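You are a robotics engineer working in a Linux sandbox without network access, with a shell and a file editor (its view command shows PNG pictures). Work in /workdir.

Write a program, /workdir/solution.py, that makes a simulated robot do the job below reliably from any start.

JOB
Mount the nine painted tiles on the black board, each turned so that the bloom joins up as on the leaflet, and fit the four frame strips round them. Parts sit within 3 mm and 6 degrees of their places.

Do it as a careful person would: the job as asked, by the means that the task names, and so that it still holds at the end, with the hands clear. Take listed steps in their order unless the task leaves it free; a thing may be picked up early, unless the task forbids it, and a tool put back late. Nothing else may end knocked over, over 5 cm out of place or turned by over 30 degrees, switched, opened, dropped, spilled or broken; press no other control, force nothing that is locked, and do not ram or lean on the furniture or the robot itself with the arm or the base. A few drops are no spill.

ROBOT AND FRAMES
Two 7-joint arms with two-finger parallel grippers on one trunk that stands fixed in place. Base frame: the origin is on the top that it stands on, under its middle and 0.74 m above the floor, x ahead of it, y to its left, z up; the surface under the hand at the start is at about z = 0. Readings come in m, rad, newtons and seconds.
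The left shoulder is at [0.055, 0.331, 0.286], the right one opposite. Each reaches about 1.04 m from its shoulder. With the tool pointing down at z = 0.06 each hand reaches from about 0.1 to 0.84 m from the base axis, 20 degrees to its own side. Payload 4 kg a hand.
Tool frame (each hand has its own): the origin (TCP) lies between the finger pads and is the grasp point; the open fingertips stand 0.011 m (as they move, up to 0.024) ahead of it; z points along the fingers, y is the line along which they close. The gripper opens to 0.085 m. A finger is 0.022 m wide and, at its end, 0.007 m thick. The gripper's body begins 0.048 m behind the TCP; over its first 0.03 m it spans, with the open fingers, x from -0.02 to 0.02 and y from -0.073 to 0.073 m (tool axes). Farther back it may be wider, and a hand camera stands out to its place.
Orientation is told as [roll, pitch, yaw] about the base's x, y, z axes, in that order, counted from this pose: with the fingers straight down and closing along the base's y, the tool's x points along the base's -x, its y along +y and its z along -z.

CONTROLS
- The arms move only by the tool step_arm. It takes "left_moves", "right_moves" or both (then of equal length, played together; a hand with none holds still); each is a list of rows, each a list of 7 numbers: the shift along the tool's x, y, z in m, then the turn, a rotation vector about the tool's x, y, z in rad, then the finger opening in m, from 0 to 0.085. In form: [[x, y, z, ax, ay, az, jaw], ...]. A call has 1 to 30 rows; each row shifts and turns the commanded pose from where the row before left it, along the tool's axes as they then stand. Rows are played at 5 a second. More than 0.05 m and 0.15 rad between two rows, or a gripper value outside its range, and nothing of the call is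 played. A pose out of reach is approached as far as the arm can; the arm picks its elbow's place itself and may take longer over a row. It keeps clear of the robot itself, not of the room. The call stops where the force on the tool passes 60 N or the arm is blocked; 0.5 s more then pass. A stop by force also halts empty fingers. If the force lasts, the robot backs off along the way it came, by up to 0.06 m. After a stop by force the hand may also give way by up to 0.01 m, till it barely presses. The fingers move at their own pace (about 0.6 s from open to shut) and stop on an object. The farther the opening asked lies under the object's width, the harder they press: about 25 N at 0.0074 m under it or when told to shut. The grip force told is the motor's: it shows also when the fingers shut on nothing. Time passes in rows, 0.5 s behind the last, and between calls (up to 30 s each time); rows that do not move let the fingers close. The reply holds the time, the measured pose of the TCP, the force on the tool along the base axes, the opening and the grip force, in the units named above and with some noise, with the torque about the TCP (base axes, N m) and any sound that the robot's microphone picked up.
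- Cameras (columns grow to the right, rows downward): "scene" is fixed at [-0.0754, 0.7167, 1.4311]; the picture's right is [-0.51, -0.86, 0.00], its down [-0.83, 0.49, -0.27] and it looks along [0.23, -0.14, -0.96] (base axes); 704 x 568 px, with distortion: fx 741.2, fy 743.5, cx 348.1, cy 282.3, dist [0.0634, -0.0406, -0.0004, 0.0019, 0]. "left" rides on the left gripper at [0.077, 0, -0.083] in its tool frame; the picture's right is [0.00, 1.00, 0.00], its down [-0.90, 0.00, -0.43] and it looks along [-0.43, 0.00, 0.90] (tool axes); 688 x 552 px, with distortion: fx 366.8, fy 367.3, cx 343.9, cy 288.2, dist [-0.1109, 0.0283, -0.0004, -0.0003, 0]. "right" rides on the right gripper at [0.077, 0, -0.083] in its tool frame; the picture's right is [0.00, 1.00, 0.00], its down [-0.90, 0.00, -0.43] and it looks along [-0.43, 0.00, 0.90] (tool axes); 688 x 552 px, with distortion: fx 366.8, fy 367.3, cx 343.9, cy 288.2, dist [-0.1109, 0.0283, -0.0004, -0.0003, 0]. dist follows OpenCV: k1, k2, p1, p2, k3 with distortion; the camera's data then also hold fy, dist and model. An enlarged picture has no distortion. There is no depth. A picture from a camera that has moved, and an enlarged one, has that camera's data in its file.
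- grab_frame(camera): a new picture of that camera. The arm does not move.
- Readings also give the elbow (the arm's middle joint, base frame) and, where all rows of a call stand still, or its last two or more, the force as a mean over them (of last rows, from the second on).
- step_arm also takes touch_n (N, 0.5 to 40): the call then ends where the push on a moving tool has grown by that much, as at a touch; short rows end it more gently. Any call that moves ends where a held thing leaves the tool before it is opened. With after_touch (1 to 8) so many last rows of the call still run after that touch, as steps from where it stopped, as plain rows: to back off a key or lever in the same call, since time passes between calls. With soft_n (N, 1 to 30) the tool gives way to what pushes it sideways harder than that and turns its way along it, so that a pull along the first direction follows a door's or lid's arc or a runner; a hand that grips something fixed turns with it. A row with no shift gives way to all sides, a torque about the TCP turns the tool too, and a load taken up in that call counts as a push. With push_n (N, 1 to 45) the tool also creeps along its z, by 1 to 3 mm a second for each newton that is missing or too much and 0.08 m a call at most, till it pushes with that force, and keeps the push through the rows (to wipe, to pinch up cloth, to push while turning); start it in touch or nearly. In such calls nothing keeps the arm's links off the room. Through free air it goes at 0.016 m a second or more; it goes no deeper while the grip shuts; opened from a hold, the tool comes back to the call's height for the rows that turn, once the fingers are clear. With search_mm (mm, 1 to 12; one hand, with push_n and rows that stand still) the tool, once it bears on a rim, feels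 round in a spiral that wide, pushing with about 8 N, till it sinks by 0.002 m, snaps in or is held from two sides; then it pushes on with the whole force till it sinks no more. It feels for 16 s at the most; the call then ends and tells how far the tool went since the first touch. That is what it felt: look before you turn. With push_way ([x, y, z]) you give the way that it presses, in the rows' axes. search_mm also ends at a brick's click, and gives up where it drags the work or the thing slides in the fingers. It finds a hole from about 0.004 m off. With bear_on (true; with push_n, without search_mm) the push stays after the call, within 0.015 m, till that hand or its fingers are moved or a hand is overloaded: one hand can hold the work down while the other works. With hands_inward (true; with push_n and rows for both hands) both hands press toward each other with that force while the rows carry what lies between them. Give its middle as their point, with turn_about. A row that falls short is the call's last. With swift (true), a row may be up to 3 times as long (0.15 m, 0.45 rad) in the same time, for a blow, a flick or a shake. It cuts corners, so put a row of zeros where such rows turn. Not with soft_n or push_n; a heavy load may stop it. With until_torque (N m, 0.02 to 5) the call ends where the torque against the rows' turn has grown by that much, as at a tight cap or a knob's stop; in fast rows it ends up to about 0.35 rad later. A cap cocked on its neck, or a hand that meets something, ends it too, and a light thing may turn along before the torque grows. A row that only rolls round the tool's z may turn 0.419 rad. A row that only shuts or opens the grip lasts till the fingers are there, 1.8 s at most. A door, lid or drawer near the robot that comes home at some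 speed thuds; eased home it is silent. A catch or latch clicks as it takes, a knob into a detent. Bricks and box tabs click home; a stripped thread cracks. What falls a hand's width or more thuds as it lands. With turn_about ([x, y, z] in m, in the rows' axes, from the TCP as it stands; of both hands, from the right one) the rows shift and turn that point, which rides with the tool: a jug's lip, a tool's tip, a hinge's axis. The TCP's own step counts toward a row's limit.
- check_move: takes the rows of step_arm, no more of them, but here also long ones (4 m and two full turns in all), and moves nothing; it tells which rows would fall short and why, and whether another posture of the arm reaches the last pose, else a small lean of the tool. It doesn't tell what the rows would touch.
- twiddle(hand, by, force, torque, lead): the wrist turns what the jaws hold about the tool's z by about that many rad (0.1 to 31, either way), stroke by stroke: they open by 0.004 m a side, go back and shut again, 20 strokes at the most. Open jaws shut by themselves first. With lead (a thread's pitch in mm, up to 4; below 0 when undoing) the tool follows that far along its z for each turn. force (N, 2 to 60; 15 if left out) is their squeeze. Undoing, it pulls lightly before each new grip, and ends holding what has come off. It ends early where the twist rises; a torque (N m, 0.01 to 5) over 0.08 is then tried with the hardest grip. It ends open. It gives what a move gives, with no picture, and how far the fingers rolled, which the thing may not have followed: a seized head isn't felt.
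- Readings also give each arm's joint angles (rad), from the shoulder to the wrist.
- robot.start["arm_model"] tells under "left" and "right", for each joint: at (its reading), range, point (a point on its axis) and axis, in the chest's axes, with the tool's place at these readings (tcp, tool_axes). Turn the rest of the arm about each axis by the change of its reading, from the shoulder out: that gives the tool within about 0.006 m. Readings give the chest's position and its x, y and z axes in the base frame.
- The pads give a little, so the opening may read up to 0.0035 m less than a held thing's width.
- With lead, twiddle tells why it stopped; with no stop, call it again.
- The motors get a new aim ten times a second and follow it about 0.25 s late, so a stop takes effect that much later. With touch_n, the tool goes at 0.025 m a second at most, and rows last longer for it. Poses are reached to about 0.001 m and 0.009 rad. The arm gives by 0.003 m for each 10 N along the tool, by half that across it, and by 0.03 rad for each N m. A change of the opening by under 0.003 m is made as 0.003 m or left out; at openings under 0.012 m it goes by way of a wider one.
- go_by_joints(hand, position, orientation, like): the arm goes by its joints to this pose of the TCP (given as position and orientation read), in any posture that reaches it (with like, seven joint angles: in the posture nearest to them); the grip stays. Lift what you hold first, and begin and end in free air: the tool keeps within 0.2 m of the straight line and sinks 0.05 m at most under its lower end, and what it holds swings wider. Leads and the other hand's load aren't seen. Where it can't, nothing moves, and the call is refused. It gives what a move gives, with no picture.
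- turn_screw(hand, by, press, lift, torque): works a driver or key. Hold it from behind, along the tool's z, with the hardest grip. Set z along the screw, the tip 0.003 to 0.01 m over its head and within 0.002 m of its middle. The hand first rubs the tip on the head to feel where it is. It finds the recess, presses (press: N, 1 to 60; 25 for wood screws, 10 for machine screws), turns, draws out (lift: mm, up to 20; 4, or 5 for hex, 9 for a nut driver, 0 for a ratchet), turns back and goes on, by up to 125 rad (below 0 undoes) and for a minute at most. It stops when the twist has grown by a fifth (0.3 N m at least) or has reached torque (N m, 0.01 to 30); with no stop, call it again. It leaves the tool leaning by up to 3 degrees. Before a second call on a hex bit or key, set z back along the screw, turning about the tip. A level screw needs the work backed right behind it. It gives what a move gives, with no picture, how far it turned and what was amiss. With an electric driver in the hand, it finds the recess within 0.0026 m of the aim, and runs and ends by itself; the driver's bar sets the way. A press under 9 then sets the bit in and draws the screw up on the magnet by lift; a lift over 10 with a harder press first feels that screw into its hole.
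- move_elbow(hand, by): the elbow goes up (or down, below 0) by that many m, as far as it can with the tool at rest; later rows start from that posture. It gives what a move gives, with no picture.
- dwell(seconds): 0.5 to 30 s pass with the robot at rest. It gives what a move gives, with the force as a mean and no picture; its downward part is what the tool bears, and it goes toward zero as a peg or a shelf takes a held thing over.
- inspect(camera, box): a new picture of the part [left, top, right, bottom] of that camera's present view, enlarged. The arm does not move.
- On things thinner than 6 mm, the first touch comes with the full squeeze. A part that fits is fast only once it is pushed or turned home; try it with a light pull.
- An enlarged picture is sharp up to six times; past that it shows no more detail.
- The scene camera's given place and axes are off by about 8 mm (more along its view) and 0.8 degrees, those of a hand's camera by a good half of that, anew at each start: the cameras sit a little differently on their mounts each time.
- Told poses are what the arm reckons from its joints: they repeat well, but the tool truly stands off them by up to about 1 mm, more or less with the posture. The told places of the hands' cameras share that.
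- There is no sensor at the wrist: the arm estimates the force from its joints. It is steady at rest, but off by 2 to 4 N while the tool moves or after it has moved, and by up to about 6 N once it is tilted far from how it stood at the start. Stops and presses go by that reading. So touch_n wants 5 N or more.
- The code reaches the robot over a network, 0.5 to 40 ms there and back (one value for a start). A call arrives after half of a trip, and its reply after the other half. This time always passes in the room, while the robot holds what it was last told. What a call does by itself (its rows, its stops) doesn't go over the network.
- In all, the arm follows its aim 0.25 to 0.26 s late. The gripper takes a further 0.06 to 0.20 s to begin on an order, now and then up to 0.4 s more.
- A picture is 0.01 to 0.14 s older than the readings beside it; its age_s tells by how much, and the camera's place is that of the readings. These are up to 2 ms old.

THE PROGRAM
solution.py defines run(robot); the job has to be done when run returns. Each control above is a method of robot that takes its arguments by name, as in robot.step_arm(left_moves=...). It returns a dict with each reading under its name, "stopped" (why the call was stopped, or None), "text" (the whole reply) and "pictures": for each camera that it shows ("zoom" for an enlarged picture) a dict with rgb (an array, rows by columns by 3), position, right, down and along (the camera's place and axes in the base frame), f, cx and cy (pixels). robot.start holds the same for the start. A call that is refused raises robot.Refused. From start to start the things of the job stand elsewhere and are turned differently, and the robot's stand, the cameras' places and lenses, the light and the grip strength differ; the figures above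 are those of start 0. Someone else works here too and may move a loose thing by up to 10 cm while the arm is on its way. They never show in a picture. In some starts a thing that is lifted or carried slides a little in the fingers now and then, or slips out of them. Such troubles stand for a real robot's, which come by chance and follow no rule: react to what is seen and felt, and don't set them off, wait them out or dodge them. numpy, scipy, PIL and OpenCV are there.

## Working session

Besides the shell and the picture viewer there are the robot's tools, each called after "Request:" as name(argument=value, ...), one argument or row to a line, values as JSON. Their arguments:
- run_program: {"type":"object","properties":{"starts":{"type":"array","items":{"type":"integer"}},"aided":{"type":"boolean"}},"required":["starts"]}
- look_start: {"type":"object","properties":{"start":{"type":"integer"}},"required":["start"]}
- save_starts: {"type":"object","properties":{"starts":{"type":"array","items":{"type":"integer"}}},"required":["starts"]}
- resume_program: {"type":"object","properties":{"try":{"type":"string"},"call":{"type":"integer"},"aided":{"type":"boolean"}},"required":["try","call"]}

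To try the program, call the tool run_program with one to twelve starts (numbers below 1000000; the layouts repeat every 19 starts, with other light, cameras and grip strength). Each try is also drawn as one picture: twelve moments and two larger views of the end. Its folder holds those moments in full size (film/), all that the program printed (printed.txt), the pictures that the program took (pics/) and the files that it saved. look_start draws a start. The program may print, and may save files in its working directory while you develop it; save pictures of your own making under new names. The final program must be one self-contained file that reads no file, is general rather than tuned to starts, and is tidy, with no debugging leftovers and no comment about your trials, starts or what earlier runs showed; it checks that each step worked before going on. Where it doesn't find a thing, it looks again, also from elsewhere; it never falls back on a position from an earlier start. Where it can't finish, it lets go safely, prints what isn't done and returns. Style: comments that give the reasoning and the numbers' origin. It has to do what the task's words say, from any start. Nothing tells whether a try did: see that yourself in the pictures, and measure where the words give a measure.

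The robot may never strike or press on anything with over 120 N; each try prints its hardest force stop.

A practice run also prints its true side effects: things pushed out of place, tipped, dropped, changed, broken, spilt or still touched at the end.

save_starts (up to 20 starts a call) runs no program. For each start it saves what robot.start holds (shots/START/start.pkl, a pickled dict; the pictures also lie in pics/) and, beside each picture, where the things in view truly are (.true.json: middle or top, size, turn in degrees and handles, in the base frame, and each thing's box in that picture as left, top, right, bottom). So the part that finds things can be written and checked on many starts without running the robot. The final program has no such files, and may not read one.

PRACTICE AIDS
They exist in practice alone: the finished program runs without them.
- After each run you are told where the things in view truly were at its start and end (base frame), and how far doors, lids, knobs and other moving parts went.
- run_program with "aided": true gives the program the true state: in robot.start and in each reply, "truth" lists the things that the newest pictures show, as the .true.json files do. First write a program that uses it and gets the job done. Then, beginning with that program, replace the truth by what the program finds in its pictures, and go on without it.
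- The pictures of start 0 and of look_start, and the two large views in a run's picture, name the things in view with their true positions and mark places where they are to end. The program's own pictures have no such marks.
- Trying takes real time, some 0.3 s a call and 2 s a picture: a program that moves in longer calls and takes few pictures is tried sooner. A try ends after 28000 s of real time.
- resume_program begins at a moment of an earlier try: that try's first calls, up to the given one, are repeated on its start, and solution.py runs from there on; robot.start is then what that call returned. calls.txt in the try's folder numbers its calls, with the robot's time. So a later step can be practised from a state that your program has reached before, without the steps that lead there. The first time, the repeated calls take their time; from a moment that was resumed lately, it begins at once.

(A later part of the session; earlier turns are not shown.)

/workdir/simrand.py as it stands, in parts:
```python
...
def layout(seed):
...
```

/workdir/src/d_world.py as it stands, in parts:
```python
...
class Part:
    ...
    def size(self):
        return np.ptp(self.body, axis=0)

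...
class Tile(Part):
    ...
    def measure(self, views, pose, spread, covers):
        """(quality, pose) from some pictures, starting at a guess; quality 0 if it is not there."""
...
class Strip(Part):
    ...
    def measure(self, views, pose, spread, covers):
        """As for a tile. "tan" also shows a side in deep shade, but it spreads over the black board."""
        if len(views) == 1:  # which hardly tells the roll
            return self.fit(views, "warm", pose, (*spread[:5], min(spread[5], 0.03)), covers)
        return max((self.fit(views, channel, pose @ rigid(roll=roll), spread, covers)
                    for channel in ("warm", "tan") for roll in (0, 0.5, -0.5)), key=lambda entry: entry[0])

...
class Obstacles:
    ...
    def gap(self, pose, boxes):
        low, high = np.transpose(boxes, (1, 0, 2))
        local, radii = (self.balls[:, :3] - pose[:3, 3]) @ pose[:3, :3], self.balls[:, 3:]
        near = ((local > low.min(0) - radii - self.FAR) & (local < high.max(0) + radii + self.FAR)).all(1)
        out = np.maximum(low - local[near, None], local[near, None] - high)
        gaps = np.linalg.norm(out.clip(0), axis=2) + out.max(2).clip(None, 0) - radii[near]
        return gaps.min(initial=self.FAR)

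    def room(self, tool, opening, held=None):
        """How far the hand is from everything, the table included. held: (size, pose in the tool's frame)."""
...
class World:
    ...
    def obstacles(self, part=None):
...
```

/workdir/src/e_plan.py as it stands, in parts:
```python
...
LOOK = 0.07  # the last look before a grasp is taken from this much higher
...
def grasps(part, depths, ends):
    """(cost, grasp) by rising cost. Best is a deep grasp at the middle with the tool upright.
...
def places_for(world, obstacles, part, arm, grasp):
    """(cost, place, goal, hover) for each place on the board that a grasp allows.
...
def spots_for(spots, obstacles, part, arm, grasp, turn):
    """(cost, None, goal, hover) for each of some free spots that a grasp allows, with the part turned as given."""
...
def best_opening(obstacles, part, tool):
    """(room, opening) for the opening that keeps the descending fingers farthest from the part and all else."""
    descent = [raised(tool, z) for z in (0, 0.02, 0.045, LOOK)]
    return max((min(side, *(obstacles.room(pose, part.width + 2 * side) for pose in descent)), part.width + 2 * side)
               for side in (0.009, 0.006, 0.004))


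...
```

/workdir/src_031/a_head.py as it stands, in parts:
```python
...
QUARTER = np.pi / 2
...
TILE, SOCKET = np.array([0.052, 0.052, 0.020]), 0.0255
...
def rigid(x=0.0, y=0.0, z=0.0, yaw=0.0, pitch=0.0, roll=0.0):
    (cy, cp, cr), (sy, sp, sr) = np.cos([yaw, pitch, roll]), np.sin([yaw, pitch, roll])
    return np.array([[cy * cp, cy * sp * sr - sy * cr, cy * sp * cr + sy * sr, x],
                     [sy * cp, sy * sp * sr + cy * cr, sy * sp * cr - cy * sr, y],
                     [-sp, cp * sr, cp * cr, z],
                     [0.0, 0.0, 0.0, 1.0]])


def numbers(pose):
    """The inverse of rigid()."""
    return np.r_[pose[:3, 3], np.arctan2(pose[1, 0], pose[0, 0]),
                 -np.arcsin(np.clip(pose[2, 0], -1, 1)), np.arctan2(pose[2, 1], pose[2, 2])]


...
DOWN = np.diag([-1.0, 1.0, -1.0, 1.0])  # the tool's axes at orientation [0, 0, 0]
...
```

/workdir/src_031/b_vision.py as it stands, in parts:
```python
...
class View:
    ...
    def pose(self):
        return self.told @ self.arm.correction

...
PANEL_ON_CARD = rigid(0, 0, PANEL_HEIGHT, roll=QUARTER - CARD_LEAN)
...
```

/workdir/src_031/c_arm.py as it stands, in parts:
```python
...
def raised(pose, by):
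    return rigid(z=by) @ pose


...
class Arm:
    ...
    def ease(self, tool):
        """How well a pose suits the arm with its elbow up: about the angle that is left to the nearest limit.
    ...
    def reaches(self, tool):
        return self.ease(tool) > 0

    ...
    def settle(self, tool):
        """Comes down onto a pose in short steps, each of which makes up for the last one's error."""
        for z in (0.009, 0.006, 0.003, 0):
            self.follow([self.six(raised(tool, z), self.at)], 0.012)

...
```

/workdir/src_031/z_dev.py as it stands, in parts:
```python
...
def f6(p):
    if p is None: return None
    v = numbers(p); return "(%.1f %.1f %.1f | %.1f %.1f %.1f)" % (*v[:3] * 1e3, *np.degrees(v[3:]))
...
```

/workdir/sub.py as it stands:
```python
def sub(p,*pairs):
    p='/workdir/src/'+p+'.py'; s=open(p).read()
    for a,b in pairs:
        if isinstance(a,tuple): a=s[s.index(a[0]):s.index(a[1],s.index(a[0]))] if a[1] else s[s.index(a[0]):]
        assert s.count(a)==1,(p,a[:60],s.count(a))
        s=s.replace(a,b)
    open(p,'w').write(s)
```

```bash
cd /workdir && cat > t41.py <<'E'
from simrand import *
j=layout(222); w=j.world
for p in w.parts: p.pose=None
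part=w.parts[12]
def backed(tool,z): return tool@rigid(z=z/tool[2,2])
for y0 in (-.485,-.635,-.385):
  w.disc=rigid(.358,y0); w.board=rigid(.36,y0+.52,0,-QUARTER); w.panel=rigid(.66,y0+.45,0,-QUARTER)@rigid(0.102,-0.065)@PANEL_ON_CARD
  ob=w.obstacles(part); G=[g for c,g in grasps(part,(.011,.005),True) if abs(g[0,3])>.05]
  for d in (.064,.072,.08):
    row=[]
    for x in (.29,.31,.33,.35,.37,.39):
        part.pose=rigid(x,y0+d,.011); r=[]
        for up in (raised,backed):
            best=-9
            for g in G:
                tool=part.pose@g
                if any(a.reaches(tool) and a.reaches(up(tool,LOOK)) for a in j.arms) and ob.room(tool,.026)>best:
                    best=max(best,min(.004,*(ob.room(up(tool,z),.026) for z in (0,.01,.02,.03,.045,LOOK))))
            r.append(best*1e3)
        row.append('%5.1f/%4.1f'%tuple(r))
    print(y0,d,*row,flush=True)
j=layout(214); w=j.world; part=w.parts[7]
for p in w.parts[:9]:
    if p is not part: p.pose=None
ob=w.obstacles(part); a=j.arms[1]
print(sorted([(round(ob.room(part.pose@g,.06)*1e3,1),round(best_opening(ob,part,part.pose@g)[0]*1e3,1),f6(g@DOWN)) for c,g in grasps(part,(.011,),True) if a.reaches(part.pose@g)])[-3:])
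E
python3 t41.py
```

```text
-0.485 0.064   4.0/ 4.0   4.0/ 4.0   4.0/ 4.0   4.0/ 4.0   4.0/ 4.0   4.0/ 4.0
-0.485 0.072   4.0/ 4.0   4.0/ 4.0   4.0/ 4.0   4.0/ 4.0   4.0/ 4.0   4.0/ 4.0
-0.485 0.08   4.0/ 4.0   4.0/ 4.0   4.0/ 4.0   4.0/ 4.0   4.0/ 4.0   4.0/ 4.0
-0.635 0.064   4.0/ 4.0   4.0/ 4.0   4.0/ 4.0   2.9/ 4.0   4.0/ 4.0   4.0/ 4.0
-0.635 0.072   4.0/ 4.0   4.0/ 4.0   4.0/ 4.0   4.0/ 4.0   4.0/ 4.0   4.0/ 4.0
-0.635 0.08   4.0/ 4.0   4.0/ 4.0   4.0/ 4.0   4.0/ 4.0   4.0/ 4.0   4.0/ 4.0
-0.385 0.064   4.0/ 4.0   4.0/ 4.0   4.0/ 4.0   4.0/ 4.0   4.0/ 4.0   4.0/ 4.0
-0.385 0.072   4.0/ 4.0   4.0/ 4.0   4.0/ 4.0   4.0/ 4.0   4.0/ 4.0   4.0/ 4.0
-0.385 0.08   4.0/ 4.0   4.0/ 4.0   4.0/ 4.0   4.0/ 4.0   4.0/ 4.0   4.0/ 4.0
[(np.float64(-0.8), np.float64(-2.0), '(0.0 0.0 19.8 | 180.0 -0.0 0.0)'), (np.float64(3.7), np.float64(-16.0), '(0.0 0.0 19.8 | -90.0 -0.0 0.0)'), (np.float64(3.7), np.float64(-16.0), '(0.0 0.0 19.8 | 90.0 -0.0 0.0)')]
```

```bash
cd /workdir && cat > t42.py <<'E'
from simrand import *
j=layout(222); w=j.world; part=w.parts[11]; print([f6(p.pose) for p in w.parts[9:]],f6(w.disc))
def backed(tool,z): return tool@rigid(z=z/tool[2,2])
for p in w.parts:
    if p is not part: p.pose=None
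ob=w.obstacles(part)
for c,g in grasps(part,(.011,.005),True):
    tool=part.pose@g
    if j.arms[0].reaches(tool) and ob.room(tool,.026)>0.001: print(f6(g@DOWN),'%.1f'%(ob.room(tool,.026)*1e3),*['%.1f'%(1e3*min(ob.room(up(tool,z),.026) for z in (0,.01,.02,.03,.045,LOOK))) for up in (raised,backed)],'%.1f'%(best_opening(ob,part,tool)[0]*1e3),j.arms[0].reaches(raised(tool,LOOK)))
E
python3 t42.py
```

```text
['(334.3 -252.9 11.0 | -0.4 0.0 0.0)', '(354.1 -196.9 11.0 | 178.4 0.0 0.0)', '(337.4 -412.4 11.0 | -179.5 0.0 0.0)', '(281.7 -364.6 11.0 | -176.9 0.0 0.0)'] (358.0 -485.0 0.0 | 0.0 0.0 0.0)
(93.9 -0.0 30.3 | 180.0 14.3 0.0) 2.0 2.0 2.0 2.0 True
(-115.8 0.0 22.3 | 180.0 40.1 0.0) 4.5 -1.5 4.5 -0.4 True
(93.9 0.0 30.3 | 0.0 -14.3 0.0) 2.0 2.0 2.0 2.0 True
(-111.7 0.0 28.7 | 180.0 28.6 0.0) 4.5 -3.5 4.5 -3.5 True
(-119.2 0.0 19.5 | 180.0 51.6 0.0) 6.9 -0.6 1.2 -0.6 True
(-115.8 0.0 26.3 | 180.0 40.1 0.0) 7.6 -2.8 7.6 -2.8 True
(-107.2 0.0 23.2 | 180.0 51.6 0.0) 2.1 -8.8 2.1 -8.1 True
(-119.2 0.0 23.2 | 180.0 51.6 0.0) 10.6 -2.2 1.2 -2.2 True
```

```bash
cd /workdir && python3 - <<'E'
from sub import sub
sub('d_world',
("""    def forms(self, fallen):
        return [(1, self)]
""","""    def above(self, tool, by):
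        return raised(tool, by)

    def forms(self, fallen):
        return [(1, self)]
"""),
("""    def forms(self, fallen):
        \"\"\"(bonus, form).""","""    def above(self, tool, by):
        \"\"\"The hand comes in along its fingers, so that leaning ones can slip under an overhang.\"\"\"
        return tool @ rigid(z=by / tool[2, 2])

    def forms(self, fallen):
        \"\"\"(bonus, form)."""),
("""    Each kind gives its body, its guide (the height of the peg or dowels that it goes on), its sockets
    (the openings in its underside), its forms (the ways to lie that look much alike) and its measure.
""","""    Each kind gives its body, its guide (the height of the peg or dowels that it goes on), its sockets
    (the openings in its underside), its forms (the ways to lie that look much alike), its measure,
    and the poses above a grasp that the hand comes down through.
"""))
sub('e_plan',
("descent = [raised(tool, z) for z in (0, 0.02, 0.045, LOOK)]","descent = [part.above(tool, z) for z in (0, 0.02, 0.033, 0.045, LOOK)]"),
("arm.reaches(tool) and arm.reaches(raised(tool, LOOK))]","arm.reaches(tool) and arm.reaches(part.above(tool, LOOK))]"),
("above = raised(part.pose @ grasp, LOOK)","above = part.above(part.pose @ grasp, LOOK)"),
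(("def free_spots(","def spots_for("),
'''def mounting_grasps(world, obstacles, part, arms):
    """The best few (arm, grasp) with which a part could be mounted, wherever it lies."""
    upright = replace(part, toppled=0)
    found = ((arm, grasp) for _, grasp in grasps(upright, (0.011, 0.005), ends=False) for arm in arms
             if any(places_for(world, obstacles, upright, arm, grasp, vacant=False)))
    return list(itertools.islice(found, 8))


def free_spots(world, obstacles, part, arms, least):
    """(cost, spot) for the free spots on the table, at least so far away, from which a part can be mounted."""
    onward, here, found = mounting_grasps(world, obstacles, part, arms), numbers(part.pose), []
    apron = TILE / 2 + (0.02, 0.02, 0.06) if part.is_tile else part.size / 2 + (0, 0.012, 0.06)

    def suits(spot, arm, grasp):
        tool = raised(spot, part.size[2] / 2) @ grasp
        return 0.3 < np.hypot(*(arm.base - spot[:2, 3])) < 0.6 and arm.ease(tool) > 0.05 \\
            and arm.ease(part.above(tool, LOOK)) > 0.05 and obstacles.room(tool, part.width + 0.012) > 0.005

    for (x, y), turn in itertools.product(world.table, np.linspace(-1.5, 1.5, 9)):
        distance, spot = np.hypot(x - here[0], y - here[1]), rigid(x, y, 0, here[3] + turn)
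        if distance >= least and obstacles.gap(spot, [(-apron, apron)]) > 0.012 \\
                and any(suits(spot, arm, grasp) for arm, grasp in onward):
            found.append((3 * distance + 0.15 * abs(turn), spot))
    return sorted(found, key=lambda entry: entry[0])


'''))
sub('f_job',("arm.settle(raised(tool, 0.022))","arm.settle(part.above(tool, 0.022))"))
E
sed -n '/^def places_for/,/^def nudged/p' src/e_plan.py
```

```text
def places_for(world, obstacles, part, arm, grasp):
    """(cost, place, goal, hover) for each place on the board that a grasp allows.

    When it is let go, the part has to be about halfway down its guide; it slides down the rest.
    """
    for k in world.free_places(part):
        goal = world.board @ part.places[k]
        if any(overlap(replace(part, pose=goal), other) for other in world.others(part) if other.place is None):
            continue
        if arm.reaches(goal @ grasp) and (early := early_release(obstacles, part, goal @ grasp)) < 0.55 * part.guide:
            for hover in hovers(part):
                tool = goal @ hover @ grasp
                if arm.reaches(tool) and obstacles.room(tool, part.width, (part.size, inverse(grasp))) > 0.006:
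                    yield 100 * early + 0.5 * np.linalg.norm(goal[:3, 3] - part.pose[:3, 3]), k, goal, hover
                    break


def nudged(tool, goal):
```

```bash
cd /workdir && wc -l src/*.py && cat src/e_plan.py
```

```text
  140 src/a_head.py
  420 src/b_vision.py
  217 src/c_arm.py
  374 src/d_world.py
  236 src/e_plan.py
  383 src/f_job.py
  130 src/z_dev.py
 1900 total
# ---------------------------------------------------------------- planning a move

LOOK = 0.07  # the last look before a grasp is taken from this much higher
CARRY = 0.047  # a carried part's underside: clear of the dowels, and a short fall if it slips
RELEASE = 0.006  # the jaws open by this much to let go
ON_EDGE = np.radians(56)  # a toppled strip is past its balance from 51 degrees of roll; the hand meets the table at 63


@dataclass
class Move:
    part: Part
    arm: Arm
    grasp: np.ndarray  # the tool's pose in the part's frame
    opening: float
    place: int  # on the board, or None for a spot on the table
    goal: np.ndarray
    hover: np.ndarray  # from the goal to where the part is held for a last look
    approach: list = None
    lift: list = None  # poses of the part
    origin: np.ndarray = None  # once the jaws have closed: where the part could be put back


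def grasps(part, depths, ends):
    """(cost, grasp) by rising cost. Best is a deep grasp at the middle with the tool upright.

    With `ends`, a strip may also be taken by an end, which is all that an overhang leaves free.
    """
    found, offsets = [], (0.012,) if part.is_tile else (0.02, 0.04, 0.07) + (0.088, 0.1) * ends
    for turn, pitch, along, depth in itertools.product(
            range(4) if np.isclose(*part.size[:2]) else (0, 2), (0, 0.25, -0.25, 0.5, 0.7, 0.9),
            (0, *offsets, *np.negative(offsets)), depths):
        # Under a tilt, a pad's corner reaches deeper than its middle.
        tips = rigid(along, 0, part.size[2] / 2 - depth * (1 - 0.5 * abs(np.sin(pitch))), 0, pitch)
        grasp = rigid(yaw=turn * QUARTER) @ tips @ DOWN @ rigid(z=-fingertip(part.width))
        found.append((5 * abs(pitch) + 0.5 * (pitch < 0) + 6 * abs(along) / part.size[0] + 2 * (depth < 0.01), grasp))
    return sorted(found, key=lambda entry: entry[0])


# Grasps near a toppled tile's middle from which the hand can swing over by a quarter turn; it leans
# less while its camera is below. The first two come from the painting's side of a tile on its edge.
SWINGS = [rigid(yaw=(side + turn) * QUARTER, pitch=pitch) @ rigid(z=0.005) @ DOWN @ rigid(z=-fingertip(TILE[0]))
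          for side in (0, 2, 1, 3) for turn, pitch in ((0, 0.9), (2, 0.9 - QUARTER))]


def righted(part, grasp):
    """How one move turns a toppled part: a strip onto its edge, a tile by the quarter that the hand swings over."""
    x, y = np.round(grasp[:2, 2])
    return rigid(pitch=x * QUARTER, roll=-y * QUARTER) if part.is_tile else rigid(roll=-part.toppled * ON_EDGE)


def on_edge(goal):
    return np.isclose(goal[2, 2], np.cos(ON_EDGE))


def centred(grasp):
    """A grasp as it is once the closing pads have squared the part up and pushed it to their middle."""
    along_pads = np.round(grasp[:3, 1])
    tool = np.eye(4)
    tool[:3, :3] = Rotation.from_rotvec(np.cross(grasp[:3, 1], along_pads)).as_matrix() @ grasp[:3, :3]
    tool[:3, 3] = grasp[:3, 3] * (1 - abs(along_pads))
    return tool


def early_release(obstacles, part, tool):
    """How far above its seat a part has to be let go for the fingers to clear its neighbours."""
    heights = np.arange(0.001, part.guide, 0.001)
    return next((z for z in heights if obstacles.room(raised(tool, z), part.width + RELEASE) >= 0.001), part.guide)


def hovers(part):
    """Where to hold a part over its place. A strip leaves its dowels in view, best over the bare table."""
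    up = CARRY - BOARD_TOP
    return [rigid(z=up)] if part.is_tile else [rigid(0, out, up + 0.01) for out in (0.045, 0.03, -0.03)]


def find_way(arm, obstacles, start, end, opening, level, held=None):
    """A path from six numbers to a pose that stays in reach and clear of everything, or None.

    Where one of its ends is close to something or to a limit, the path may come as close.
    """
    ease = min(0, *(arm.ease(tool) - 0.02 for tool in (tool_pose(start), end)))
    margin = min(0.010, *(obstacles.room(tool, opening, held) - 0.001 for tool in (tool_pose(start), end)))
    near = apart(tool_pose(start), end)[0] < 0.03 and abs(arm.six(end, start)[3] - start[3]) < 0.3
    for z in sorted({level, level + 0.03, max(level, 0.2), max(level, HIGH)}):
        for path in arm.ways(start, arm.six(end, start if near else None), z):
            tools = [tool_pose(six) for six in subdivided(path, 0.02, 0.15)]
            in_reach = min(map(arm.ease, tools)) >= ease
            if in_reach and all(obstacles.room(tool, opening, held) >= margin for tool in tools):
                return path[1:]
    return None


def lift_off(obstacles, part, grasp):
    """A part's way up to carrying height: straight, or first sideways from under something."""
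    held, up = (part.size, inverse(grasp)), max(CARRY + part.size[2] / 2 - part.pose[2, 3], 0.02)
    margin = min(0.003, obstacles.room(raised(part.pose, 0.006) @ grasp, part.width, held)) - 0.001
    for shift in [0] + [r * 1j ** (k / 2) for r in (0.02, 0.04, 0.07, 0.1) for k in range(8)]:
        path = np.array([(0, 0, 0.006), (shift.real, shift.imag, 0.006), (shift.real, shift.imag, up)])
        tools = [rigid(*step) @ part.pose @ grasp for step in subdivided(path, 0.008, 1)]
        if all(obstacles.room(tool, part.width, held) >= margin for tool in tools):
            return [rigid(*step) @ part.pose for step in path]
    return None


def carry_way(arm, obstacles, part, grasp, start, end):
    """The path that carries a part to a pose no lower than carrying height, or None."""
    level = (end @ grasp)[2, 3] + CARRY + part.size[2] / 2 - end[2, 3]
    return find_way(arm, obstacles, start, end @ grasp, part.width, level, (part.size, inverse(grasp)))


def places_for(world, obstacles, part, arm, grasp):
    """(cost, place, goal, hover) for each place on the board that a grasp allows.

    When it is let go, the part has to be about halfway down its guide; it slides down the rest.
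    """
    for k in world.free_places(part):
        goal = world.board @ part.places[k]
        if any(overlap(replace(part, pose=goal), other) for other in world.others(part) if other.place is None):
            continue
        if arm.reaches(goal @ grasp) and (early := early_release(obstacles, part, goal @ grasp)) < 0.55 * part.guide:
            for hover in hovers(part):
                tool = goal @ hover @ grasp
                if arm.reaches(tool) and obstacles.room(tool, part.width, (part.size, inverse(grasp))) > 0.006:
                    yield 100 * early + 0.5 * np.linalg.norm(goal[:3, 3] - part.pose[:3, 3]), k, goal, hover
                    break


def nudged(tool, goal):
    """Where the tool goes for a strip on its edge to sink onto its foot: 2 cm the way it leans, and a little up."""
    return rigid(*0.025 * goal[:2, 2], 0.008) @ tool


def mounting_grasps(world, obstacles, part, arms):
    """The best few (arm, grasp) with which a part could be mounted, wherever it lies."""
    upright = replace(part, toppled=0)
    found = ((arm, grasp) for _, grasp in grasps(upright, (0.011, 0.005), ends=False) for arm in arms
             if any(places_for(world, obstacles, upright, arm, grasp, vacant=False)))
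    return list(itertools.islice(found, 8))


def free_spots(world, obstacles, part, arms, least):
    """(cost, spot) for the free spots on the table, at least so far away, from which a part can be mounted."""
    onward, here, found = mounting_grasps(world, obstacles, part, arms), numbers(part.pose), []
    apron = TILE / 2 + (0.02, 0.02, 0.06) if part.is_tile else part.size / 2 + (0, 0.012, 0.06)

    def suits(spot, arm, grasp):
        tool = raised(spot, part.size[2] / 2) @ grasp
        return 0.3 < np.hypot(*(arm.base - spot[:2, 3])) < 0.6 and arm.ease(tool) > 0.05 \
            and arm.ease(part.above(tool, LOOK)) > 0.05 and obstacles.room(tool, part.width + 0.012) > 0.005

    for (x, y), turn in itertools.product(world.table, np.linspace(-1.5, 1.5, 9)):
        distance, spot = np.hypot(x - here[0], y - here[1]), rigid(x, y, 0, here[3] + turn)
        if distance >= least and obstacles.gap(spot, [(-apron, apron)]) > 0.012 \
                and any(suits(spot, arm, grasp) for arm, grasp in onward):
            found.append((3 * distance + 0.15 * abs(turn), spot))
    return sorted(found, key=lambda entry: entry[0])


def spots_for(spots, obstacles, part, arm, grasp, turn):
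    """(cost, None, goal, hover) for each of some free spots that a grasp allows, with the part turned as given."""
    resting = raised(turn, -apply(turn, part.body)[:, 2].min())
    for cost, spot in spots:
        goal = spot @ resting
        tool = raised(goal @ grasp, 0.01 * on_edge(goal))  # the hand's boxes are 1 cm too large under such a roll
        last = nudged(tool, goal) if on_edge(goal) else tool
        tools = [tool, last, raised(last, LOOK)]
        if part.is_tile and (tile := part.laid(goal)).toppled == 1:  # the next swing has to fit there as well
            tools += [raised(tile.pose @ swing, z) for swing in SWINGS[:4] for z in (-0.016, LOOK)]
        if all(map(arm.reaches, tools)) and all(obstacles.room(tool, part.width + RELEASE) > 0.003 for tool in tools):
            yield cost, None, goal, rigid(*CARRY * goal[2, :3])


def best_opening(obstacles, part, tool):
    """(room, opening) for the opening that keeps the descending fingers farthest from the part and all else."""
    descent = [part.above(tool, z) for z in (0, 0.02, 0.033, 0.045, LOOK)]
    return max((min(side, *(obstacles.room(pose, part.width + 2 * side) for pose in descent)), part.width + 2 * side)
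               for side in (0.009, 0.006, 0.004))


def moves(obstacles, part, arms, grips, goals):
    """The moves whose two ends are in reach and clear, by rising cost; the first arm is preferred."""
    waiting = []
    for cost, grasp in grips + [(np.inf, None)]:
        waiting.sort(key=lambda entry: entry[0])
        while waiting and waiting[0][0] <= cost:
            yield waiting.pop(0)[1]
        if grasp is None:
            return
        tool = part.pose @ grasp
        able = [arm for arm in arms if arm.reaches(tool) and arm.reaches(part.above(tool, LOOK))]
        if not able:
            continue
        room, opening = best_opening(obstacles, part, tool)
        for arm in able if room >= 0.0025 else []:
            for extra, place, goal, hover in goals(arm, grasp):
                # Near the ends of the last joint's range the elbow has to swing out.
                strain = sum(abs(six[3] - arm.bearing(six) - np.pi) > 2.8 for six in map(arm.six, (tool, goal @ grasp)))
                tried = sum(move.arm is arm and apart(move.grasp, grasp)[1] < 0.12 for move in part.mishaps)
                extra += 300 * max(0.006 - room, 0) + 0.4 * strain + (arm is not arms[0]) + tried ** 2
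                waiting.append((cost + extra, Move(part, arm, grasp, opening, place, goal, hover)))


def plan(world, part, arms, onto_board, turn_to):
    """The cheapest move of a part that the robot can follow all the way, or None.

    turn_to(arm) gets the other arm out of the way, which has to come before asking the robot.
    """
    obstacles, all_things = world.obstacles(part), world.obstacles()
    # A toppled part is righted once it has been seen lying flat: only then is it sure which side is up.
    righting = bool(part.toppled) and onto_board and part.lies_low
    if righting and part.is_tile:
        grips = [(0, swing) for swing in (SWINGS if part.toppled == 2 else SWINGS[:2])]
    else:
        grips = grasps(part, (0.005,) if righting else (0.011, 0.005), ends=not onto_board)
    mounting = onto_board and not part.toppled
    spots = [] if mounting else free_spots(world, obstacles, part, arms, 0 if righting else 0.04)

    def goals(arm, grasp):
        if mounting:
            return places_for(world, obstacles, part, arm, grasp)
        turn = righted(part, grasp) if righting else rigid()
        return itertools.islice(spots_for(spots, obstacles, part, arm, grasp, turn), 2)

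    for move in itertools.islice(moves(obstacles, part, arms, grips, goals), 25):
        arm, grasp = move.arm, move.grasp
        above = part.above(part.pose @ grasp, LOOK)
        move.lift = lift_off(obstacles, part, grasp)
        move.approach = move.lift and find_way(arm, all_things, arm.at, above, move.opening, LOW)
        if move.approach:
            path = [arm.six(pose @ grasp, move.approach[-1]) for pose in [part.pose] + move.lift]
            carry = carry_way(arm, obstacles, part, grasp, path[-1], move.goal @ move.hover)
            if carry:
                turn_to(arm)
                if arm.can_follow(move.approach + path + carry + [arm.six(move.goal @ grasp, carry[-1])]):
                    return move
    return None
```

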